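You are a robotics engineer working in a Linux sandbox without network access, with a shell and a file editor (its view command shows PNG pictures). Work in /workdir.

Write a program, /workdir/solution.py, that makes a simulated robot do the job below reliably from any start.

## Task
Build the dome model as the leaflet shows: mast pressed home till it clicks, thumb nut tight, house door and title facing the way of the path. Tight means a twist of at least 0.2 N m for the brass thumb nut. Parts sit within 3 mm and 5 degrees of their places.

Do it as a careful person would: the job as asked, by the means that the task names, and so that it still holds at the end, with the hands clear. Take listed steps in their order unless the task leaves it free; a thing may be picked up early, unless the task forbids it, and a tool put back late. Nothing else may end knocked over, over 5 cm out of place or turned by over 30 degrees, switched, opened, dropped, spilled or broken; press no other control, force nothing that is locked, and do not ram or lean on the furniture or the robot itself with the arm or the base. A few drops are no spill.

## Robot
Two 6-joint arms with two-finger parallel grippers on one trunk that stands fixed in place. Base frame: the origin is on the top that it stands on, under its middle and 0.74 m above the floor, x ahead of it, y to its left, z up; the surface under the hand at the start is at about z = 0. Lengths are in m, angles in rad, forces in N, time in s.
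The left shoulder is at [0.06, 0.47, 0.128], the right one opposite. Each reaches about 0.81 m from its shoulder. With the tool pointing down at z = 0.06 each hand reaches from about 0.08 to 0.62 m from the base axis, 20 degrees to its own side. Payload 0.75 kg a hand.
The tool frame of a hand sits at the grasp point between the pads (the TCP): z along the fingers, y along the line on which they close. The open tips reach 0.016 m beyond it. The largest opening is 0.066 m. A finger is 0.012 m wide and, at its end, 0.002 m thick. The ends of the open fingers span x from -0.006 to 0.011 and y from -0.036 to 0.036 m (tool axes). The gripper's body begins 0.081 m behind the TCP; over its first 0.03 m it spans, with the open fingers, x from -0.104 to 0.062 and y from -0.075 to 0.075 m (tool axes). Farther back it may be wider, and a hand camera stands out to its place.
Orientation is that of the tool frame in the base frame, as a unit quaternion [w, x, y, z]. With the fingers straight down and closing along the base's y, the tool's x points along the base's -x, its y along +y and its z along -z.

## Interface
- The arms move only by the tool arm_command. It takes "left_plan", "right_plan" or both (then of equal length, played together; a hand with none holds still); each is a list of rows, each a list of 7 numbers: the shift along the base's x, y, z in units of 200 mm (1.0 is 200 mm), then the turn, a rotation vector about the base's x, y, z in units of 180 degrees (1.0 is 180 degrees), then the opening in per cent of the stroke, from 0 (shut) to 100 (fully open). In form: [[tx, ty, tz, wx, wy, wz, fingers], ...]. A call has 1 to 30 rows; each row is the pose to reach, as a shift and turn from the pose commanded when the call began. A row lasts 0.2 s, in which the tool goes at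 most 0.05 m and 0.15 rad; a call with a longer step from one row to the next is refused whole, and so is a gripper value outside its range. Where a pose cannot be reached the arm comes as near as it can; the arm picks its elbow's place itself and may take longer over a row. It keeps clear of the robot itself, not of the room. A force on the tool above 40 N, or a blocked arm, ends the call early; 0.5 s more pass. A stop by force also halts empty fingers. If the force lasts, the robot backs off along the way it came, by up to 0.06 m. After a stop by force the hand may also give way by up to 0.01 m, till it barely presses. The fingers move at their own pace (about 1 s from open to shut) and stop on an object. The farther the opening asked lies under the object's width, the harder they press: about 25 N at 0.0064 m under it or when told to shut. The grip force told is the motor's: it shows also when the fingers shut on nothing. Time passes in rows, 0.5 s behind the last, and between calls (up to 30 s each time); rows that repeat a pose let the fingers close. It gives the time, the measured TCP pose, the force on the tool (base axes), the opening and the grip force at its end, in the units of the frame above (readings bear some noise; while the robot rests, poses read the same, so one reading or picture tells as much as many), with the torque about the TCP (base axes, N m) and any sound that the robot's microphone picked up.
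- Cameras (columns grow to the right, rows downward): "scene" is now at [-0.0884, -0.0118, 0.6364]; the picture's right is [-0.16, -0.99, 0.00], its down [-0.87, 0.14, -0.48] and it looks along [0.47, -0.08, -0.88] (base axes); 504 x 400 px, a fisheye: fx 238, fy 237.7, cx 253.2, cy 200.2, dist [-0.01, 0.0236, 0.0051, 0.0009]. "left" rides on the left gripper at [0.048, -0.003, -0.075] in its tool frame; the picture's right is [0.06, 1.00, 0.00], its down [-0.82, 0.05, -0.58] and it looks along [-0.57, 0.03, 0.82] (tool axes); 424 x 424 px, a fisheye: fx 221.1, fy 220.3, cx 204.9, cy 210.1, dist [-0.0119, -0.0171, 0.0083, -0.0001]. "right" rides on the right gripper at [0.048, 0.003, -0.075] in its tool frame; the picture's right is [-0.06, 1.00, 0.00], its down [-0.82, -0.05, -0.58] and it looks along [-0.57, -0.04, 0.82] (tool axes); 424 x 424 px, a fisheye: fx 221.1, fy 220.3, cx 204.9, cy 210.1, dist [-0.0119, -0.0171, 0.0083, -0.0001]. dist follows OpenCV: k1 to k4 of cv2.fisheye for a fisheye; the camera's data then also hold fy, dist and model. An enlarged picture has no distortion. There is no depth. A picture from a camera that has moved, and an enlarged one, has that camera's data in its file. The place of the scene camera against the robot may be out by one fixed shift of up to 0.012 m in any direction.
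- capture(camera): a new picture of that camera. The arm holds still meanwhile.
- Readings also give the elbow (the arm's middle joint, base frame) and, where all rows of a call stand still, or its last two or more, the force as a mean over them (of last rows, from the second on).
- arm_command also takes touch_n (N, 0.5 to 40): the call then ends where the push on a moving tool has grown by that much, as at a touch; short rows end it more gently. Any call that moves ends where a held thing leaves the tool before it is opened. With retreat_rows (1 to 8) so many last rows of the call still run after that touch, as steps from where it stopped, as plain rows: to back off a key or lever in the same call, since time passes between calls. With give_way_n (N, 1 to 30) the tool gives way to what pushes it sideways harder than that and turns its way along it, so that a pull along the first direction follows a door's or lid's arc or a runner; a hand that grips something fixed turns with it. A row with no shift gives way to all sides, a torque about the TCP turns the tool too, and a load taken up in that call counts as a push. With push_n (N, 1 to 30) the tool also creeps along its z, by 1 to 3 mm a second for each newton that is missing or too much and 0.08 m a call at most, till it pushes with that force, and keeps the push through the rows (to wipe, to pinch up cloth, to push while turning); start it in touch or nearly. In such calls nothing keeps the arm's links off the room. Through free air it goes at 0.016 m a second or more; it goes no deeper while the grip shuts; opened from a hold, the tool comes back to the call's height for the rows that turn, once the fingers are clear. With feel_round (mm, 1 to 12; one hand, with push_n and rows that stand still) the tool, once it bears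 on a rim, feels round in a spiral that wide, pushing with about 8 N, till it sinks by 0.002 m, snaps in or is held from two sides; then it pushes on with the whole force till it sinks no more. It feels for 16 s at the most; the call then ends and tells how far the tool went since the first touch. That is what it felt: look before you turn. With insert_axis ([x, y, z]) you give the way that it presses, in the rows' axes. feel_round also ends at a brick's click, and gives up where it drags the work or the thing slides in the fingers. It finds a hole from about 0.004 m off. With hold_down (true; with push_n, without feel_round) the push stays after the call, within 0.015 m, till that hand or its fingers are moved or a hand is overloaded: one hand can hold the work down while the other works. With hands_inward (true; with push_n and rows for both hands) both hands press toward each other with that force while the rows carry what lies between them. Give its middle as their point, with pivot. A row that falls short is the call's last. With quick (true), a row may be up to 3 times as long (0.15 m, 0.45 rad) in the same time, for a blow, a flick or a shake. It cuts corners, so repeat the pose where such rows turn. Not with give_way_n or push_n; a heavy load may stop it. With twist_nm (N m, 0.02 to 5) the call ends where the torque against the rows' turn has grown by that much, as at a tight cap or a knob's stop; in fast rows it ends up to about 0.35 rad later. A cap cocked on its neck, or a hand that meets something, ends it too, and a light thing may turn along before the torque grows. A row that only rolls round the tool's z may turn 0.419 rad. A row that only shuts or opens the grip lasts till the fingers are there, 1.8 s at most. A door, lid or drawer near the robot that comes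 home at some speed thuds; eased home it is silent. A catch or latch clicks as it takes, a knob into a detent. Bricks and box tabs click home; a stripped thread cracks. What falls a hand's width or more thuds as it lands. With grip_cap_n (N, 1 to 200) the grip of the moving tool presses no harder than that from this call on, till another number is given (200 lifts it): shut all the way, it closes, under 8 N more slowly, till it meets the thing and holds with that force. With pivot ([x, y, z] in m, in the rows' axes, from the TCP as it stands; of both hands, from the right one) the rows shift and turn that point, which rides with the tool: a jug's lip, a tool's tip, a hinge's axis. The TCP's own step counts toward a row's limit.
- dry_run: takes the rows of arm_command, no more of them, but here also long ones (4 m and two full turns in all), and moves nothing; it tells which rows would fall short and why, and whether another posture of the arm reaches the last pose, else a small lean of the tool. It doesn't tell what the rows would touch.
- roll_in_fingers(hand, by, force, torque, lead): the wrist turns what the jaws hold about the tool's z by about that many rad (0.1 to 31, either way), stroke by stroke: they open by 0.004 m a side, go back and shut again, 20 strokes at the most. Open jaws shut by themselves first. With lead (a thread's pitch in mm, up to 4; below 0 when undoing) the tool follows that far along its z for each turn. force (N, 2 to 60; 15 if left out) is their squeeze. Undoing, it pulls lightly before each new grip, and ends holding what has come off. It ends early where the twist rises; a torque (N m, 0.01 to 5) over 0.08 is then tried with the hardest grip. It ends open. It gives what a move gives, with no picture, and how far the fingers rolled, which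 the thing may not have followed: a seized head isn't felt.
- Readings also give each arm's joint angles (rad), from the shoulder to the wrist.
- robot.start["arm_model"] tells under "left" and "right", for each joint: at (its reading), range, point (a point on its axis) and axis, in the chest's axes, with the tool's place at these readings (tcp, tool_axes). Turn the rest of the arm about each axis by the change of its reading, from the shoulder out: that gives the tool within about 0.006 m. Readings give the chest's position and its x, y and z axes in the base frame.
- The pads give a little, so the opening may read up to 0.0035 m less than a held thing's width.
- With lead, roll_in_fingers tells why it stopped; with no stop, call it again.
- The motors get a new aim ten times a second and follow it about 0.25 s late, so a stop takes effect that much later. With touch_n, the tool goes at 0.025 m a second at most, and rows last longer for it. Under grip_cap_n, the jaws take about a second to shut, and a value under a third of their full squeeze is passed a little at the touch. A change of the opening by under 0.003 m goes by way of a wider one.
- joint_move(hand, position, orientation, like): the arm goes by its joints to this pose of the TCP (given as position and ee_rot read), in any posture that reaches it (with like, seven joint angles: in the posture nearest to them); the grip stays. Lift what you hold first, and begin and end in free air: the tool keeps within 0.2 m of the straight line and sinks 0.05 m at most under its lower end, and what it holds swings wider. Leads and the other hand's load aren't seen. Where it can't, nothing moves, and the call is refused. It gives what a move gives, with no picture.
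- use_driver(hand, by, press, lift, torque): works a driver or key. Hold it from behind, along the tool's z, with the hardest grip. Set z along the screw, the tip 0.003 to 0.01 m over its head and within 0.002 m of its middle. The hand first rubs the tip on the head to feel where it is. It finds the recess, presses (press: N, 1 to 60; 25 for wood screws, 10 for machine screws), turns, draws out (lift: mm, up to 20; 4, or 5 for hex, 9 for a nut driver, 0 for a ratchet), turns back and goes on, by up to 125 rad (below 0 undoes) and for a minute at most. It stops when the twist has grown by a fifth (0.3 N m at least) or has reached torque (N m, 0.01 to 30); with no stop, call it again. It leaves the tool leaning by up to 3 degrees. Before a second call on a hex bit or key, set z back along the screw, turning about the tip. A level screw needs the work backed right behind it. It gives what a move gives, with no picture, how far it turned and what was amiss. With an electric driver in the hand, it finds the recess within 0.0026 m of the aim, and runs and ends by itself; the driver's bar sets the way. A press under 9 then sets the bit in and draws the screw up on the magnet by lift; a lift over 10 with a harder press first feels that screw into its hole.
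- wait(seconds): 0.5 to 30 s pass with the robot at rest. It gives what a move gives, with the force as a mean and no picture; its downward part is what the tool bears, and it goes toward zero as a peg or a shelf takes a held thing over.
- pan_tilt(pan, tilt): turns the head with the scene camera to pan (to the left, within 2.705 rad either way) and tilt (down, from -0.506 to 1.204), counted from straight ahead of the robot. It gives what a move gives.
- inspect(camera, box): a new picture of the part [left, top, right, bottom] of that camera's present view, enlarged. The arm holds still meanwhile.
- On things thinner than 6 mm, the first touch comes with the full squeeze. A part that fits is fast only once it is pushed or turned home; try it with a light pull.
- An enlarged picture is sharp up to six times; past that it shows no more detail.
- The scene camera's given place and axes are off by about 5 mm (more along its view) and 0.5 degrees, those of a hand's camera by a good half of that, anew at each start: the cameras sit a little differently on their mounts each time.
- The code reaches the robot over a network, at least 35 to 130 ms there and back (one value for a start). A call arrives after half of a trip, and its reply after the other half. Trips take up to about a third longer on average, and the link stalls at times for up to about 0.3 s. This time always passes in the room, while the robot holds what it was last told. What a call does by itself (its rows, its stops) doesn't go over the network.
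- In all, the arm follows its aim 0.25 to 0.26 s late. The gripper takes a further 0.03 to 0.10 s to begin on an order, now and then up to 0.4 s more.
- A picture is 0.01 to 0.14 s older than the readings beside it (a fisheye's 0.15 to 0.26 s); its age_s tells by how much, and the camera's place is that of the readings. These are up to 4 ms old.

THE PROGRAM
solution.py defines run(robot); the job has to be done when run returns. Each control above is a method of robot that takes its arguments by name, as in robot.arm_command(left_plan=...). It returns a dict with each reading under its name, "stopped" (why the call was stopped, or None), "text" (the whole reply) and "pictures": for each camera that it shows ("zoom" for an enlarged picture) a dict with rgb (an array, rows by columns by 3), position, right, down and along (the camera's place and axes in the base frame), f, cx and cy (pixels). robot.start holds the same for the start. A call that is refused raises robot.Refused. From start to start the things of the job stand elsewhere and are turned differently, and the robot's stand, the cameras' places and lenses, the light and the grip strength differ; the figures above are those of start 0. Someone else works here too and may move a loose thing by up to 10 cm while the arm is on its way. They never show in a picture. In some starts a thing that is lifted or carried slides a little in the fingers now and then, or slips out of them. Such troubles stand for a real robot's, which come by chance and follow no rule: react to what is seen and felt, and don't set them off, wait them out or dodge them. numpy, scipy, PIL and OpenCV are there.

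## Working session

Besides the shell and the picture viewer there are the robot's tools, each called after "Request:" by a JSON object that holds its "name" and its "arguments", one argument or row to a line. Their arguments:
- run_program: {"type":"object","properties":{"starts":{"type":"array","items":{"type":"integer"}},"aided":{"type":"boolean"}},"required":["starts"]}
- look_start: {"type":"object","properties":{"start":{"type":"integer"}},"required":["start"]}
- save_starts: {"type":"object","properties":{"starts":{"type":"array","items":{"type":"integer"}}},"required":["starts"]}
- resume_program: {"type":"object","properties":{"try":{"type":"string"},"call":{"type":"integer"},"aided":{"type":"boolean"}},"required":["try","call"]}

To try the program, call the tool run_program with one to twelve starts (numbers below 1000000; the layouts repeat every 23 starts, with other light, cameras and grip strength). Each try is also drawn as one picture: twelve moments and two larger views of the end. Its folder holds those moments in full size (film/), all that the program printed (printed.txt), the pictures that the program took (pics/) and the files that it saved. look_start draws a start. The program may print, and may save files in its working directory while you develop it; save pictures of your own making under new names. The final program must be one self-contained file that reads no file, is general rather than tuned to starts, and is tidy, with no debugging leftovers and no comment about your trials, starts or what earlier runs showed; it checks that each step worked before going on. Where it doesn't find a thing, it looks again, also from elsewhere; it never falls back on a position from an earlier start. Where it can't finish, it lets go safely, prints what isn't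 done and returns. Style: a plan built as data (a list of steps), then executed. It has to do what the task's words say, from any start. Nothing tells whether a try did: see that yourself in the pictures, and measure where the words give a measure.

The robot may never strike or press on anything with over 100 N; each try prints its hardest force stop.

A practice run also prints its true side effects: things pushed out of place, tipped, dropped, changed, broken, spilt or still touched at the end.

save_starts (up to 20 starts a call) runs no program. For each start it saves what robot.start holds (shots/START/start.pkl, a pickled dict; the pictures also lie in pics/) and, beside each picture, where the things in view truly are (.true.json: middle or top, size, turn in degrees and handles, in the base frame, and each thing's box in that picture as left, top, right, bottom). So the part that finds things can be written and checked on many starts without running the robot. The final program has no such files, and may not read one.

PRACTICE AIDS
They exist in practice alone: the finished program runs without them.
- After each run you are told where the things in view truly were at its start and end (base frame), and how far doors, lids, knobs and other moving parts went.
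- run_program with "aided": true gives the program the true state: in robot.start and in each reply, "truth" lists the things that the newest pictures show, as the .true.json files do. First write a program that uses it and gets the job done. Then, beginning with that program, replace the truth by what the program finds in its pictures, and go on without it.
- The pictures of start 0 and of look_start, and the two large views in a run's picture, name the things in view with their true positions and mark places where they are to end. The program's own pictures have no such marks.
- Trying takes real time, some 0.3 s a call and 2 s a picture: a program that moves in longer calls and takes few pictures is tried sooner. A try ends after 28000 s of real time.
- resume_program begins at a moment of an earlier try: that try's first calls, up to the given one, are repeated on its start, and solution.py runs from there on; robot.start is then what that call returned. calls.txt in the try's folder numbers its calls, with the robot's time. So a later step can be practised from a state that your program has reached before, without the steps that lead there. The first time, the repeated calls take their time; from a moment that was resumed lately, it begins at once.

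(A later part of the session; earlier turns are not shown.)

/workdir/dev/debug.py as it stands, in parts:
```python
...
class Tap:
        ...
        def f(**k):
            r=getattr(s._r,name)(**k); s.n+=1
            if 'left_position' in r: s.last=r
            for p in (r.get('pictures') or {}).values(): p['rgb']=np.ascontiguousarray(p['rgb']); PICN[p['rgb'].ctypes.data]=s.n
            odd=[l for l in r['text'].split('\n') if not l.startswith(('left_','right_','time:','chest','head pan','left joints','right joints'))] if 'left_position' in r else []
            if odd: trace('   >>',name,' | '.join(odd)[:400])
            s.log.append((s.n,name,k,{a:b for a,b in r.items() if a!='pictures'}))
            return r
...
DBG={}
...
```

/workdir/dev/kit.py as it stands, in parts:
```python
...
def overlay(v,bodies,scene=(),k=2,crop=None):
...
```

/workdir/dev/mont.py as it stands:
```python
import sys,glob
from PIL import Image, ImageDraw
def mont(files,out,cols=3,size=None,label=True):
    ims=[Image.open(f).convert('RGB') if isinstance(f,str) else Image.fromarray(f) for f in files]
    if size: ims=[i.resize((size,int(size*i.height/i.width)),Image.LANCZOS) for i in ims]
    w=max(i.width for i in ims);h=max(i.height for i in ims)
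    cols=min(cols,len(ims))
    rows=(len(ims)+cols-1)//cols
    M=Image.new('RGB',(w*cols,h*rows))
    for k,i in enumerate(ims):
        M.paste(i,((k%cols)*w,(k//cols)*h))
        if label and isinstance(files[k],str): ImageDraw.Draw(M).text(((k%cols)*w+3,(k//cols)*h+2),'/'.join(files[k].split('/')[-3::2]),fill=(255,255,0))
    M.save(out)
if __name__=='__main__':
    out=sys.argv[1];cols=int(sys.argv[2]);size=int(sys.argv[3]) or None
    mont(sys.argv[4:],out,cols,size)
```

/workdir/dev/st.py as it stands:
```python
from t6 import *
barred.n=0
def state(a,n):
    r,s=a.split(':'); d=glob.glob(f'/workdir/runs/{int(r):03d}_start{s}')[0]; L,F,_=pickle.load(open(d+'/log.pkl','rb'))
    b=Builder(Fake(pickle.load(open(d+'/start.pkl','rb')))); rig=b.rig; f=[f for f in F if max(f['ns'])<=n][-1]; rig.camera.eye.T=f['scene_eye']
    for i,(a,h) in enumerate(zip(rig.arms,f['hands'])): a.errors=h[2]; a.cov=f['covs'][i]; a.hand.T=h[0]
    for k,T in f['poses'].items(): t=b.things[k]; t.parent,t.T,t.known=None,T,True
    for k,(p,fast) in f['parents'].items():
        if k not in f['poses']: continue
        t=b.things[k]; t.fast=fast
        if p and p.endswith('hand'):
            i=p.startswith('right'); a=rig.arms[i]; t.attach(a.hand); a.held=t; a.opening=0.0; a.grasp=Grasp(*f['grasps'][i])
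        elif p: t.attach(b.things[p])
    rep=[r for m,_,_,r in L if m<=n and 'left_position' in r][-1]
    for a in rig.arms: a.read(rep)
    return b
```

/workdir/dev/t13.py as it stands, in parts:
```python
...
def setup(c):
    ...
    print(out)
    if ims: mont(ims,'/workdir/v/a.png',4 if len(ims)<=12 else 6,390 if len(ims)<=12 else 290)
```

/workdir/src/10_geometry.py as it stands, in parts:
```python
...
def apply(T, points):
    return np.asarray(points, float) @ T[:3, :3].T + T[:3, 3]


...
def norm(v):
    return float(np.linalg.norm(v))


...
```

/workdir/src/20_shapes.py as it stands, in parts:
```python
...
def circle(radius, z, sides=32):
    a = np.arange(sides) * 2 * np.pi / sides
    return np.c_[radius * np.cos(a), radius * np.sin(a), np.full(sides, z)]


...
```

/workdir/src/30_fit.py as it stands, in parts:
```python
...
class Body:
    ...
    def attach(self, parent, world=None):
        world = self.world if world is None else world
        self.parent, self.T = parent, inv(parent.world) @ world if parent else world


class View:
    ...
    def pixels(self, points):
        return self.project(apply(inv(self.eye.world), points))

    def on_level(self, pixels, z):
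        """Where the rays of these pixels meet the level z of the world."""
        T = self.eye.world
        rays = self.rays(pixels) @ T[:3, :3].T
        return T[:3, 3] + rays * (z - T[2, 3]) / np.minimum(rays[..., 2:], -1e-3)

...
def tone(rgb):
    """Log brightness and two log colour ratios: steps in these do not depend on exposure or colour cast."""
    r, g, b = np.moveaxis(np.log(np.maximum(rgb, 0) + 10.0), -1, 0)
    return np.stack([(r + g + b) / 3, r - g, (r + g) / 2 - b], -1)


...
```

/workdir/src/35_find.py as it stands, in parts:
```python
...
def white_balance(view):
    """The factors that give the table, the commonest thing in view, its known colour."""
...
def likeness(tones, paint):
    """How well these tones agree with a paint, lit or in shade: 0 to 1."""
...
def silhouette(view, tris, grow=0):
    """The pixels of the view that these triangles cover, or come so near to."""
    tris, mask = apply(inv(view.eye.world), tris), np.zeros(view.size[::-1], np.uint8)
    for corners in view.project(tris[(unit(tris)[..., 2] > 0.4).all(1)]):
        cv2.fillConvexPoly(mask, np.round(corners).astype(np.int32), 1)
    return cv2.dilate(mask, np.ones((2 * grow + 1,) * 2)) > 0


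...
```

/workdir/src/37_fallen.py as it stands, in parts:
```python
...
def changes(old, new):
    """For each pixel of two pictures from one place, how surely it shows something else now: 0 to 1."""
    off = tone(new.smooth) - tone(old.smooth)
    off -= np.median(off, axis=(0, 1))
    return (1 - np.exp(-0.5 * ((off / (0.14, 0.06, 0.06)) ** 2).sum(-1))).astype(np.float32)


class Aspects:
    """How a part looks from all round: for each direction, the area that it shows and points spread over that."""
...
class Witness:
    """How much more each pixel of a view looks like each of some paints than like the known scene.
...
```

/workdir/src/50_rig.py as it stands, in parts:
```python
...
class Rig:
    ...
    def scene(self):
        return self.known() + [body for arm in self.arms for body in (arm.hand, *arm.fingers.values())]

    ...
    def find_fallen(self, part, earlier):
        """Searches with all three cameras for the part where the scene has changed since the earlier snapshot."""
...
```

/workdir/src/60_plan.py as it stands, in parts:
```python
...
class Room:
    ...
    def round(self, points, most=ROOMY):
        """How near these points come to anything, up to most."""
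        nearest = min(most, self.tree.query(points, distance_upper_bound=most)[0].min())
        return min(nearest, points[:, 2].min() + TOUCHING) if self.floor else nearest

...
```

```bash
cd /workdir && cat dev/t6.py | head -30; cat dev/debug.py | head -80; ls dev; cd dev && time python t13.py 29 2>&1 | tail -20
```

```text
from kit import *
class Fake:
    def __init__(s,st): s.start=st
def world(s):
    b=Builder(Fake(shot(s))); T=truth(s); th=b.things
    def P(t,k): return shift(*t['centre'])@turn_z(t['yaw']*DEG)@turn_y(t['tilt']*DEG)@shift(*-k.middle)
    g=lambda n:[t for t in T if t['name']==n]
    t=g('site board')[0]; b.board.T=shift(*t['centre'][:2],.02)@turn_z(t['yaw']*DEG)
    ribs=g('plywood rib'); c=np.mean([t['centre'] for t in ribs],0); th['rack'].T=shift(c[0],c[1],.009)@turn_z(ribs[0]['yaw']*DEG)@mm(41.5)
    t=g('title plate')[0]; th['holder'].T=shift(*t['centre'][:2],.009)@turn_z(t['yaw']*DEG)@mm(0,60)
    th['leaflet'].T=shift(.53,0,0); th['ring'].T=shift(.42,-.34,0); th['nut'].T=shift(.25,-.33,0)
    for n,k in (('house','model house'),('hub','crown hub'),('disc','clamp disc'),('red tree','red model tree')): th[n].T=P(g(k)[0],th[n].kind)
    for i,t in enumerate((g('green model tree')*2)[:2]): th[f'green tree {i+1}'].T=P(t,GREEN_TREE)@mm(0,0,0)
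    for x in th.values(): x.known=True
    return b
def barred(arm,poses):
    out=[]
    for T in poses:
        t,k=(apply(T,x) for x in hand_clouds(.04)); r=lambda P,c:np.linalg.norm((P-c)[:,:2],axis=1).min()
        out.append(bool(r(t,arm.link.shoulder)<.105 or r(k[k[:,2]<.25],arm.link.shoulder)<.09 if (k[:,2]<.25).any() else 0) or r(k,0)<.03)
    barred.n+=1; return out
Arm.barred=barred
if __name__=='__main__':
  import kit; last=[]
  kit.trace=lambda *a:last.append(a)
  for s in map(int,sys.argv[1:]):
    b=world(s); rig=b.rig; out=f'{s}:'
    for step in PLAN:
        t0=time.time(); n=step.part; part=b.things[n]; seat,*so=b.places_for(step); barred.n=0
        sl=b.best_slide(step)


import pickle, time, traceback
U=np.array([MM]*3+[DEG]*3); np.set_printoptions(precision=1,suppress=True,linewidth=200,sign=' ')
class Tap:
    """logs calls; keeps last reading"""
    me=None
    def __init__(s,robot): s._r=robot; s.start=robot.start; s.Refused=robot.Refused; s.n=0; s.log=[]; s.last=robot.start; s.fits=[]; Tap.me=s; s.t0=time.time(); s.out=open('trace.txt','w')
    def __getattr__(s,name):
        def f(**k):
            r=getattr(s._r,name)(**k); s.n+=1
            if 'left_position' in r: s.last=r
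            for p in (r.get('pictures') or {}).values(): p['rgb']=np.ascontiguousarray(p['rgb']); PICN[p['rgb'].ctypes.data]=s.n
            odd=[l for l in r['text'].split('\n') if not l.startswith(('left_','right_','time:','chest','head pan','left joints','right joints'))] if 'left_position' in r else []
            if odd: trace('   >>',name,' | '.join(odd)[:400])
            s.log.append((s.n,name,k,{a:b for a,b in r.items() if a!='pictures'}))
            return r
        return f
    def save(s,x=None): pickle.dump((s.log,s.fits,x),open('log.pkl','wb')); pickle.dump(s.start,open('start.pkl','wb'))
PICN={}
def trace(*a):
    t=Tap.me
    print(f'[{t.n} {t.last["time"]:.0f}s]' if t else '',*a,file=t.out if t else None,flush=True)
def trace_fit(rig,fit,views,before,missed):
    ns=[PICN.get(v.rgb.ctypes.data,0) for v in views]
    trace('  fit',ns,'MISSED' if missed else '',' '.join(f'{b.name}:{fit.support(b):.2f}' for b in fit.wanted),'|',' '.join(f'{b.name}{np.round(six_of(inv(T)@b.T)/U,1)}'.replace('  ',' ') for T,b in zip(before,fit.free) if (getattr(b,"kind",None) not in (RACK,HOLDER))))
    if Tap.me: Tap.me.fits.append(dict(ns=ns,eyes=[v.eye.world for v in views],wanted=[b.name for b in fit.wanted],poses={b.name:b.world for b in rig.known()},parents={b.name:(b.parent and b.parent.name,b.fast) for b in rig.things},scene_eye=rig.camera.eye.T,covs=[a.cov.copy() for a in rig.arms],grasps=[a.grasp and tuple(a.grasp) for a in rig.arms],hands=[(a.hand.T,a.gap,a.errors.copy(),a.q) for a in rig.arms],free={b.name:T for b,T in zip(fit.free,before)}))
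def guarded(robot,f):
    t=Tap(robot); b=Builder(t)
    try: f(b)
    except Exception: traceback.print_exc(file=t.out); print(traceback.format_exc().strip().split('\n')[-1])
    trace('real',round(time.time()-t.t0),'cpu',round(time.process_time())); t.save({n:(x.world,x.known) for n,x in b.things.items()})
DBG={}
def trace_dbg(*a): DBG['last']=a
an1.py
an10.py
an11.py
an12.py
an13.py
an14.py
an15.py
an16.py
an17.py
an18.py
an19.py
an2.py
an20.py
an21.py
an22.py
an23.py
an3.py
an4.py
an5.py
an6.py
an7.py
an8.py
an9.py
base0.py
base1.py
base2.py
bd.py
c_board.py
c_board2.py
c_finger.py
c_finger2.py
c_finger3.py
c_nut.py
c_parts.py
c_parts2.py
c_rack.py
cr.py
debug.py
dr.py
e1.py
e10.py
e11.py
e12.py
e2.py
e3.py
e4.py
e5.py
e6.py
e7.py
e8.py
e9.py
ed.py
kit.py
lg.py
mk.sh
mont.py
old_handover.py.txt
ortho.py
p7.sh
res.py
selfcol.pkl
sh.py
st.py
state.py
t1.py
t10.py
t11.py
t12.py
t13.py
t2.py
t3.py
t4.py
t5.py
t6.py
t7.py
t8.py
t9.py
tr.py
 | 0:56 rib 1 0.88 e9,1 | 0:99 rib 6 0.89 e9,0 | 0:141 rib 3 0.91 e9,0 | 0:182 rib 5 0.75 e9,1 | 0:248 mast 0.72 | 0:292 house 0.78 e10,1 | 0:334 ring 0.29 NO | 0:376 hub 0.62 e10,1 | 0:420 red t 0.69 e7,3 | 0:462 disc 0.82 e11,1 | 11:56 rib 8 0.87 e4,1 | 11:102 rib 1 0.00 NO | 11:145 rib 3 0.81 e4,1 | 11:190 rib 4 0.87 e5,0 | 13:57 rib 2 0.96 e16,3 | 13:98 rib 5 0.50 NO | 13:139 rib 6 0.77 e18,1 | 13:181 rib 8 0.83 e9,12 new | 13:223 title 0.73 e18,1 new | 13:267 mast 0.89 | 13:317 house 0.79 e18,1 | 13:360 disc 0.77 e19,1 | 13:402 red t 0.00 NO | 13:445 hub 0.63 e18,2 | 13:488 ring 0.89 e17,1 | 15:53 rib 6 0.86 e5,1 | 15:97 rib 5 0.49 NO | 15:140 rib 1 0.00 NO | 15:184 rib 7 0.85 e4,0 | 15:227 title 0.63 e5,0 | 15:270 mast 0.00 NO | 15:315 red t 0.28 NO | 15:357 ring 0.86 e4,2 | 15:455 nut 0.87 | 15:516 disc 0.75 e2,2 | 15:564 house 0.57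 NO | 18:57 rib 6 0.88 e22,0 | 18:97 rib 5 0.83 e23,0 | 18:139 rib 4 0.93 e22,1 | 18:182 rib 1 0.95 e21,2 | 18:275 title 0.83 e21,2 | 18:317 mast 0.77 new | 18:360 ring 0.90 | 18:405 hub 0.58 NO | 18:447 red t 0.00 NO | 18:511 disc 0.79 e19,2 | 19:54 rib 8 0.88 e7,0 | 19:95 rib 1 0.91 e8,0 | 19:136 rib 3 0.89 e8,0 | 19:181 rib 7 0.86 e8,1 | 19:228 title 0.74 e7,1 new | 19:281 mast 0.91 | 19:324 hub 0.76 e10,1 | 19:366 red t 0.83 e8,3 | 19:447 nut 0.62 new | 19:492 ring 0.88 | 21:56 rib 6 0.75 e7,17 | 21:98 rib 8 0.41 NO | 21:140 rib 7 0.80 e5,6 new | 21:180 rib 5 0.62 e47,125 new | 21:253 mast 0.76 | 21:297 house 0.80 e2,2 | 21:343 hub 0.72 e3,0 | 21:385 ring 0.87 | 21:430 red t 0.77 e2,2 | 21:474 nut 0.78 new
real	7m31.072s
user	10m20.146s
sys	0m17.934s
```

```bash
cd /workdir/dev && cat > t14.py <<'E'
"""t14.py cases: shows change map / heat / chosen spot"""
from t13 import *
ims=[]
for c in sys.argv[1:]:
    b,part,earlier,D,new_=setup(c); rig=b.rig
    view,aspects,kind=rig.latest.view,Aspects(part.kind),part.kind
    balance,new=white_balance(view),changes(earlier.view,view); raw=new.copy()
    new[silhouette(view, apply(earlier.poses[part], part.shape.tris), 2)] = -1
    for body, shot in itertools.product(set(rig.scene()) - set(rig.things), (earlier, rig.latest)):
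        new[silhouette(view, apply(shot.poses[body], body.shape.tris), 10)] = -1
    ground = view.on_level(np.indices(view.size).T, 0.03)
    heat = np.max([likeness(tone(view.smooth * balance), paint) for paint in aspects.paints if paint.sum() > 120], axis=0)
    heat *= np.maximum(new - 0.3, 0) * np.exp(-np.linalg.norm((ground - part.middle)[..., :2], axis=-1) / 0.3)
    h=cv2.GaussianBlur(heat, (0, 0), 0.4 * kind.radius * view.focal[0] / 0.7); y,x=np.unravel_index(h.argmax(),h.shape)
    im=view.rgb.copy(); cv2.circle(im,(int(x),int(y)),12,(255,0,0),1)
    for t in new_: cv2.circle(im,tuple(int(v) for v in view.pixels(np.array(t['centre']))),8,(0,255,0),1)
    cv2.circle(im,tuple(int(v) for v in view.pixels(apply(D['T'],kind.middle))),4,(0,0,255),1)
    cv2.putText(im,c+' '+part.name,(5,15),0,.5,(255,255,0),1)
    m=np.dstack([raw*255,np.where(new<0,90,raw*255),raw*255]).astype(np.uint8)
    ims+=[im,m]
mont(ims,'/workdir/v/a.png',4,490)
E
python t14.py 29:0:334 29:11:102 29:15:140 29:15:270 29:18:447 29:13:98 2>&1 | tail -5
```

```text
(no output)
```

View /workdir/v/a.png

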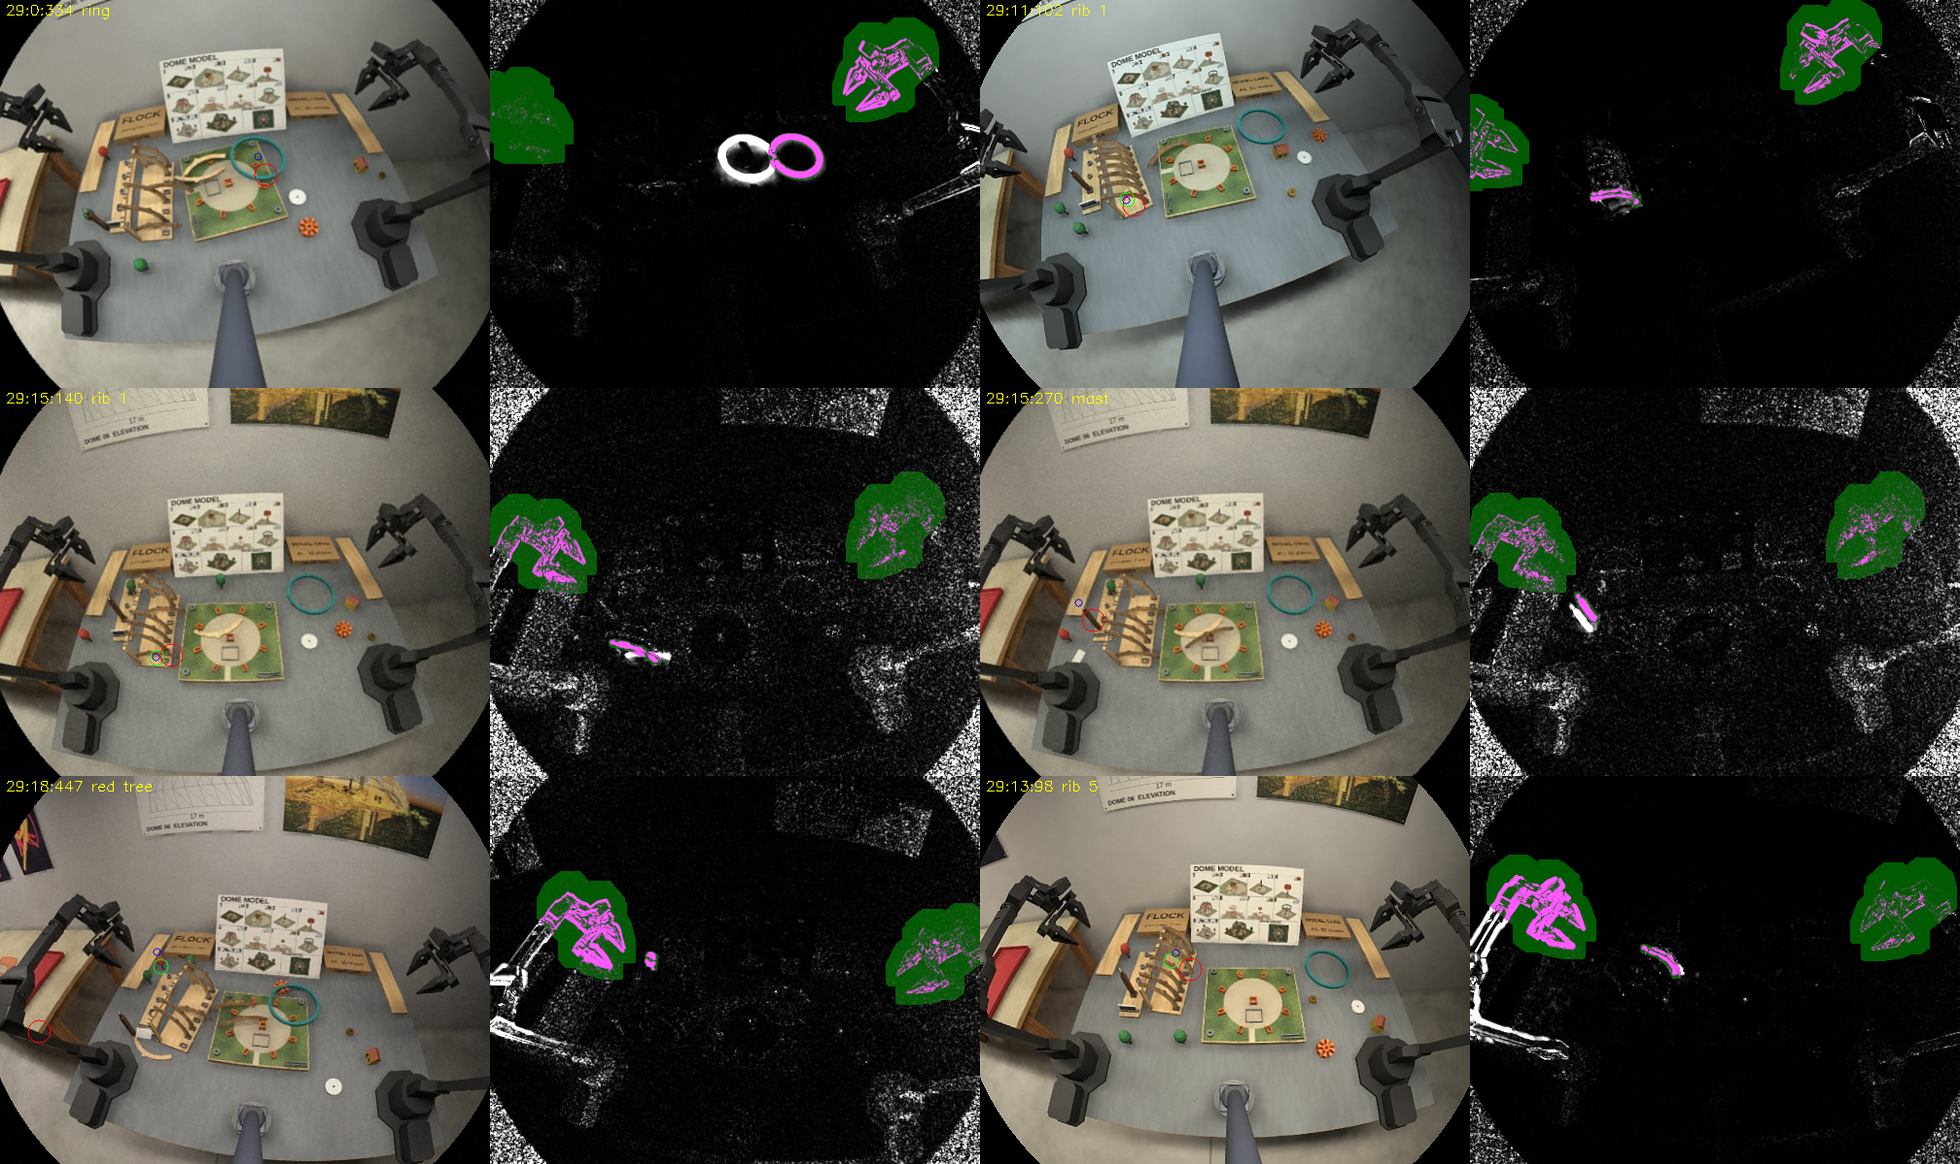

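```bash
cd /workdir/dev && cat > t15.py <<'E'
from t13 import *
import kit
ims=[]
W0=Witness.__init__; got=[]
def init(s,*a,**k): W0(s,*a,**k); got.append(s)
Witness.__init__=init
kit.trace=lambda *a:0
for c in sys.argv[1:]:
    got.clear(); b,P,E,D,new=setup(c); DBG['last']=None; ok=b.rig.find_fallen(P,E); w=got[0]
    print(c,ok,w.sharp.max(),w.view.size, None if DBG['last'] is None else [round(f[0],2) for f in DBG['last'][1]])
    if DBG['last'] and not ok: P.attach(None,DBG['last'][1][0][1])
    ims+=[np.dstack([np.clip(128+160*w.sharp.max(0),0,255)]*3).astype(np.uint8),overlay(w.view,[P],b.rig.scene())]
mont(ims,'/workdir/v/a.png',4,390)
E
python t15.py 29:0:334 29:11:102 29:15:140 29:15:270 29:15:97 29:13:98 2>&1 | tail -8
```

```text
29:0:334 False 0.9984079 [ 252  252] [np.float64(0.02), np.float64(0.01), np.float64(0.01), np.float64(0.0), np.float64(0.0), np.float64(0.0), np.float64(0.0), np.float64(0.0)]
29:11:102 False -0.3432503 [ 252  252] None
29:15:140 False 0.0044113565 [ 252  252] None
29:15:270 False 0.03949665 [ 252  252] None
29:15:97 False 0.81603616 [ 504  504] [np.float64(0.38), np.float64(0.37), np.float64(0.3), np.float64(0.28), np.float64(0.27), np.float64(0.27)]
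29:13:98 False 0.6827279 [ 252  252] [np.float64(0.56), np.float64(0.47), np.float64(0.32), np.float64(0.26), np.float64(0.26), np.float64(0.25), np.float64(0.25), np.float64(0.21)]
```

View /workdir/v/a.png

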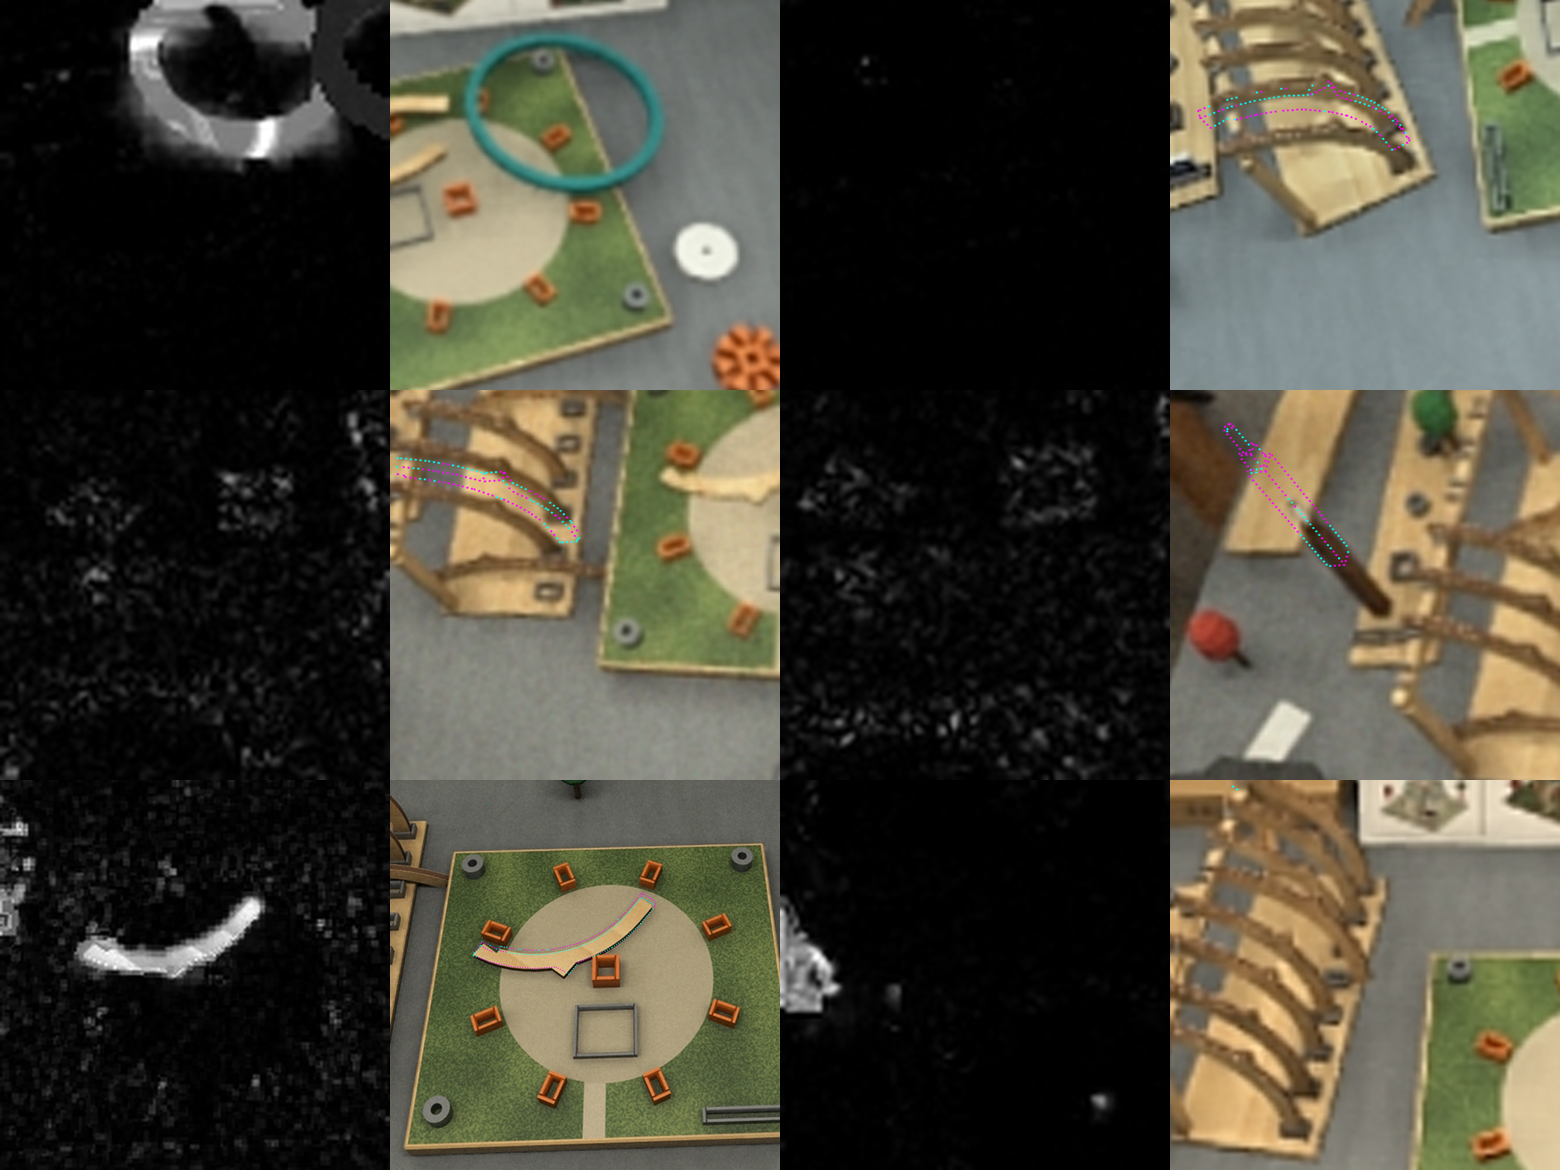

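```bash
cd /workdir && cat src/30_fit.py
```

```text
# ---------------------------------------------------------------- fitting shapes to pictures

class Body:
    """A rigid thing with a pose in the frame of its parent (none: the world, whose z = 0 is the table)."""

    def __init__(self, name, shape=None, T=None, parent=None):
        self.name, self.shape, self.parent = name, shape, parent
        self.T = np.eye(4) if T is None else T

    @property
    def world(self):
        return self.T if self.parent is None else self.parent.world @ self.T

    @property
    def at(self):
        return self.world[:3, 3]

    def chain(self):
        return [self] + (self.parent.chain() if self.parent else [])

    def attach(self, parent, world=None):
        world = self.world if world is None else world
        self.parent, self.T = parent, inv(parent.world) @ world if parent else world


class View:
    """A picture with its lens; eye is the body that stands for the camera."""

    def __init__(self, picture, eye):
        self.rgb, self.eye = np.ascontiguousarray(picture["rgb"]), eye
        self.focal = np.array([picture["f"], picture.get("fy", picture["f"])], float)
        self.centre = np.array([picture["cx"], picture["cy"]], float)
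        self.dist = picture.get("dist")
        self.size = np.array(self.rgb.shape[1::-1])
        self.smooth = cv2.GaussianBlur(self.rgb.astype(np.float32), (0, 0), 0.7)

    def _bend(self, angle):
        return 1 + sum(k * angle ** (2 * i + 2) for i, k in enumerate(self.dist))

    def project(self, points):
        """Pixels of points that are given in the camera's axes."""
        if self.dist is None:
            return points[..., :2] / np.maximum(points[..., 2:], 1e-4) * self.focal + self.centre
        off = np.maximum(np.linalg.norm(points[..., :2], axis=-1, keepdims=True), 1e-9)
        angle = np.minimum(np.arctan2(off, points[..., 2:]), 1.4)
        return points[..., :2] / off * angle * self._bend(angle) * self.focal + self.centre

    def rays(self, pixels):
        flat = (np.asarray(pixels, float) - self.centre) / self.focal
        if self.dist is None:
            return unit(np.concatenate([flat, np.ones_like(flat[..., :1])], -1))
        angle = off = np.linalg.norm(flat, axis=-1, keepdims=True)
        for _ in range(6):
            angle = off / self._bend(np.minimum(angle, 1.4))
        return np.concatenate([unit(flat) * np.sin(angle), np.cos(angle)], -1)

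    def pixels(self, points):
        return self.project(apply(inv(self.eye.world), points))

    def on_level(self, pixels, z):
        """Where the rays of these pixels meet the level z of the world."""
        T = self.eye.world
        rays = self.rays(pixels) @ T[:3, :3].T
        return T[:3, 3] + rays * (z - T[2, 3]) / np.minimum(rays[..., 2:], -1e-3)

    def inside(self, pixels, margin=3):
        ok = ((pixels > margin) & (pixels < self.size - 1 - margin)).all(-1)
        return ok & (np.linalg.norm((pixels - self.centre) / self.focal, axis=-1) < (1.0 if self.dist is not None else 1.7))

    def colours(self, pixels):
        grid = np.asarray(pixels, np.float32).reshape(len(pixels), -1, 2)
        taken = cv2.remap(self.smooth, grid, None, cv2.INTER_LINEAR, borderMode=cv2.BORDER_REPLICATE)
        return taken.reshape(*np.shape(pixels)[:-1], 3)


def first_hits(tris, rays):
    """For each ray from the origin, the distance to the nearest triangle and its index (-1: none)."""
    sides = np.cross(np.roll(tris, -1, 1), np.roll(tris, -2, 1))
    volume = (tris[:, 0] * sides[:, 0]).sum(1)
    usable = (np.abs(volume) > 1e-16) & (tris[..., 2] > 0).any(1)
    sides /= np.where(usable, volume, 1)[:, None, None]
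    flat = tris[..., :2] / np.maximum(tris[..., 2:], 1e-6)
    low, high = flat.min(1), flat.max(1)
    spots = rays[:, :2] / np.maximum(rays[:, 2:], 1e-6)
    nearness, index = np.zeros(len(rays)), np.full(len(rays), -1)
    splits = max(1, int(np.sqrt(len(rays) / 120)))
    for strip in np.array_split(np.argsort(spots[:, 0]), splits):
        for tile in np.array_split(strip[np.argsort(spots[strip, 1])], splits):
            near = np.flatnonzero(usable & (high >= spots[tile].min(0)).all(1) & (low <= spots[tile].max(0)).all(1))
            if len(near):
                a, b, c = (sides[near, i] @ rays[tile].T for i in range(3))
                hit = (a + b + c) * ((a >= 0) & (b >= 0) & (c >= 0))
                nearness[tile] = hit.max(0)
                index[tile] = np.where(nearness[tile] > 0, near[hit.argmax(0)], -1)
    return 1 / np.maximum(nearness, 1e-3), index


def tone(rgb):
    """Log brightness and two log colour ratios: steps in these do not depend on exposure or colour cast."""
    r, g, b = np.moveaxis(np.log(np.maximum(rgb, 0) + 10.0), -1, 0)
    return np.stack([(r + g + b) / 3, r - g, (r + g) / 2 - b], -1)


class Outline:
    """Points on the edges of some bodies that a view should show, with the steps in tone that each may have."""

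    def __init__(self, view, bodies, scene, most=450):
        self.view, self.bodies = view, bodies
        to_eye = inv(view.eye.world)
        found = [self._candidates(body, to_eye @ body.world, most) for body in bodies]
        self.owner = np.concatenate([np.full(len(f[0]), i) for i, f in enumerate(found)])
        self.local, self.along, self.edge = (np.concatenate(x) for x in zip(*found))
        if not len(self.owner):
            return
        scene = [body for body in dict.fromkeys([*bodies, *scene]) if body is not view.eye.parent]
        tris = np.concatenate([apply(to_eye @ body.world, body.shape.tris) for body in scene])
        paints = np.concatenate([body.shape.paints for body in scene])
        normals = unit(np.cross(tris[:, 1] - tris[:, 0], tris[:, 2] - tris[:, 0]))
        normals *= -np.sign((normals * tris[:, 0]).sum(1, keepdims=True))
        lit = paints * (0.48 + 0.52 * np.clip(normals @ to_eye[:3, 2], -0.3, 1))[:, None]
        metal = (paints[:, None] == METALS).all(2).any(1, keepdims=True)
        glints = GLINTS * any(tuple(body.shape.paints[0]) in METALS for body in bodies)
        tones = np.stack([tone(np.vstack([np.where(metal, shine, lit), PAINT["table"]])) for shine in (lit, *glints)], 1)
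        points, pixels, across = self.place()
        rays = np.concatenate([unit(points), view.rays(pixels - 1.5 * across), view.rays(pixels + 1.5 * across)])
        depth, index = (x.reshape(3, -1) for x in first_hits(tris, rays))
        self.step = tones[index[2]] - tones[index[1]]
        same = (np.abs(self.step[:, 0]).sum(1) < 0.01) & (np.abs((normals[index[1]] * normals[index[2]]).sum(1)) > 0.9)
        finger = (paints[index[1:]] == PAINT["black"]).all(-1) & (index[1:] >= 0)
        own = np.array([(body.shape.paints[0] == PAINT["black"]).all() for body in bodies])[self.owner]
        keep = (depth[0] > np.linalg.norm(points, axis=1) - 0.6 * MM) & ~same & (own | ~finger.any(0))
        for name in ("owner", "local", "along", "edge", "step"):
            setattr(self, name, getattr(self, name)[keep])

    def _candidates(self, body, T, most):
        shape, view = body.shape, self.view
        ends, wings = apply(T, shape.ends), apply(T, shape.wings)
        side = np.einsum("ej,ewj->ew", np.cross(ends[:, 0], ends[:, 1]), wings)
        drawn = np.flatnonzero((shape.sharp | (side[:, 0] * side[:, 1] > 0)) & (ends[..., 2] > 0.01).any(1))
        lengths = np.arccos(np.clip((unit(ends[drawn, 0]) * unit(ends[drawn, 1])).sum(1), -1, 1)) * view.focal[0]
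        marks = np.cumsum(lengths)
        spots = np.arange(1.5, marks[-1] if len(marks) else 0, 3.0)
        which = np.searchsorted(marks, spots)
        part, edge = 1 - (marks[which] - spots) / lengths[which], drawn[which]
        along = shape.ends[edge, 1] - shape.ends[edge, 0]
        local = shape.ends[edge, 0] + part[:, None] * along
        points = apply(T, local)
        seen = np.flatnonzero(view.inside(view.project(points)) & (points[:, 2] > 0.02))
        seen = seen[::len(seen) // (2 * most) + 1]
        return local[seen], unit(along[seen]), np.c_[edge, part][seen]

    def place(self):
        """The points in the camera's axes, their pixels, and the picture's direction across each edge."""
        to_eye = inv(self.view.eye.world)
        T = np.array([to_eye @ body.world for body in self.bodies])[self.owner]
        points = np.einsum("nij,nj->ni", T[:, :3, :3], self.local) + T[:, :3, 3]
        pixels = self.view.project(points)
        along = unit(self.view.project(points + 1e-5 * np.einsum("nij,nj->ni", T[:, :3, :3], self.along)) - pixels)
        return points, pixels, along[:, ::-1] * (-1, 1)

    def search(self, pixels, across, reach, choices=4):
        """The likeliest edges in the picture across each point: their offsets in pixels and their merits."""
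        steps = np.arange(-reach - 3, reach + 4)
        lines = pixels[:, None] + steps[:, None] * across[:, None]
        beside = across[:, None, ::-1] * (1, -1)
        colours = sum(self.view.colours(lines + k * beside) for k in (-1.2, 0, 1.2)) / 3
        slope = np.linalg.norm(colours[:, 3:-1] - colours[:, 1:-3], axis=2)
        before, here, after = slope[:, :-2], slope[:, 1:-1], slope[:, 2:]
        tones = tone(colours)
        seen, merit = (tones[:, 5:-1] + tones[:, 6:] - tones[:, 1:-5] - tones[:, :-6]) / 2, 0
        for step in self.step.swapaxes(0, 1)[:, :, None]:
            loose = 0.3 * np.linalg.norm(step[..., 1:], axis=2, keepdims=True) + 0.2 * np.abs(seen[..., :1])
            slack = np.concatenate([0.35 + 0.4 * np.abs(step[..., :1]) + 0 * loose, 0.12 + loose, 0.15 + loose], 2)
            merit = np.maximum(merit, np.exp(-0.5 * (((seen - 0.9 * step) / slack) ** 2).sum(2)))
        merit *= np.clip((np.linalg.norm(seen, axis=2) - 0.06) / 0.15, 0, 1) * np.clip((here - 3) / 8, 0, 1)
        merit *= (here >= before) & (here > after) & self.view.inside(lines[:, 3:-3], 1)
        offsets = steps[3:-3] + np.clip(0.5 * (before - after) / np.minimum(before - 2 * here + after, -1e-6), -0.5, 0.5)
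        best = np.argsort(-merit, axis=1)[:, :choices]
        return np.take_along_axis(offsets, best, 1), np.take_along_axis(merit, best, 1)

    def slopes(self, points, pixels, across, free):
        """How far each point moves across its edge, in pixels, for small moves of the free bodies."""
        eye = self.view.eye.world
        push = np.stack([((self.view.project(points + 1e-6 * e) - pixels) * across).sum(1) for e in np.eye(3)], 1)
        push, places = push @ eye[:3, :3].T / 1e-6, apply(eye, points)
        columns = []
        for body in free:
            sign = np.array([body in b.chain() for b in self.bodies], float)[self.owner] - (body in self.view.eye.chain())
            T = body.world
            columns.append(sign[:, None] * np.c_[push @ T[:3, :3], np.cross(places - T[:3, 3], push) @ T[:3, :3]])
        return np.concatenate(columns, 1)


class Fit:
    """Moves the free bodies until the edges of the wanted ones lie on those in the pictures.

    free gives the covariance of each body's present pose, in its own axes; scene lists what else may hide an edge.
    """

    def __init__(self, views, wanted, free, scene=(), reaches=(24, 8, 4), tries=6):
        self.free, self.rng = list(free), np.random.default_rng(0)
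        self.scale = block_diag(*(np.linalg.cholesky(free[body]) for body in self.free))
        first = [body.T.copy() for body in self.free]
        for stage, reach in enumerate(reaches):
            if stage < 2:
                self.outlines = [o for o in (Outline(v, wanted, scene) for v in views) if len(o.owner)]
            if not self.outlines:
                self.hit, self.owner, self.cov, self.score = np.zeros(0), np.zeros(0), self.scale @ self.scale.T, 0.0
                break
            moved = np.concatenate([six_of(inv(T) @ body.T) for T, body in zip(first, self.free)])
            change = self.scale @ self._solve(reach, np.linalg.solve(self.scale, moved), tries if stage == 0 else 1)
            for body, six in zip(self.free, change.reshape(-1, 6)):
                body.T = body.T @ nudge(six)
        self.wanted = list(wanted)

    def _solve(self, reach, moved, tries):
        rows = []
        for outline in self.outlines:
            points, pixels, across = outline.place()
            rows.append((outline.slopes(points, pixels, across, self.free) @ self.scale,
                         *outline.search(pixels, across, reach), outline.owner))
        J, offsets, merits, self.owner = (np.concatenate(x) for x in zip(*rows))
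        best = None
        for attempt in range(tries):
            x = np.zeros(len(moved))
            widths = np.geomspace(max(reach * 0.5, 1.0), 0.7, 9 if reach > 5 else 4)
            if attempt:
                x = self.rng.normal(size=len(x))
                x *= min(1.0, 0.45 * reach / max(np.sqrt(np.mean((J @ x) ** 2)), 1e-9))
                widths = np.geomspace(max(reach * 0.25, 1.0), 0.7, 9)
            for width in widths:
                weights = merits * np.exp(-0.5 * ((offsets - (J @ x)[:, None]) / width) ** 2)
                weights /= weights.sum(1, keepdims=True) + 0.06
                trust = 0.15 / (width ** 2 + 0.5)
                info = trust * (J.T * weights.sum(1)) @ J + np.eye(len(x))
                x = np.linalg.solve(info, trust * J.T @ (weights * offsets).sum(1) - moved)
            near = (merits * np.exp(-0.5 * ((offsets - (J @ x)[:, None]) / 1.2) ** 2)).max(1)
            score = np.log1p(near / 0.1).sum() - 2 * ((x + moved) ** 2).sum()
            if best is None or score > best[0]:
                best = score, x, info, near
        self.score, x, info, near = best
        self.hit = near > 0.06
        self.cov = self.scale @ np.linalg.solve(info, self.scale.T)
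        return x

    def support(self, body):
        """The share of the body's visible edges that the pictures bear out."""
        hits = self.hit[self.owner == self.wanted.index(body)]
        return float(hits.sum() / (len(hits) + 8))

    def doubt(self, body):
        """The covariance that is left of a free body's pose."""
        i = 6 * self.free.index(body)
        return self.cov[i:i + 6, i:i + 6]
```

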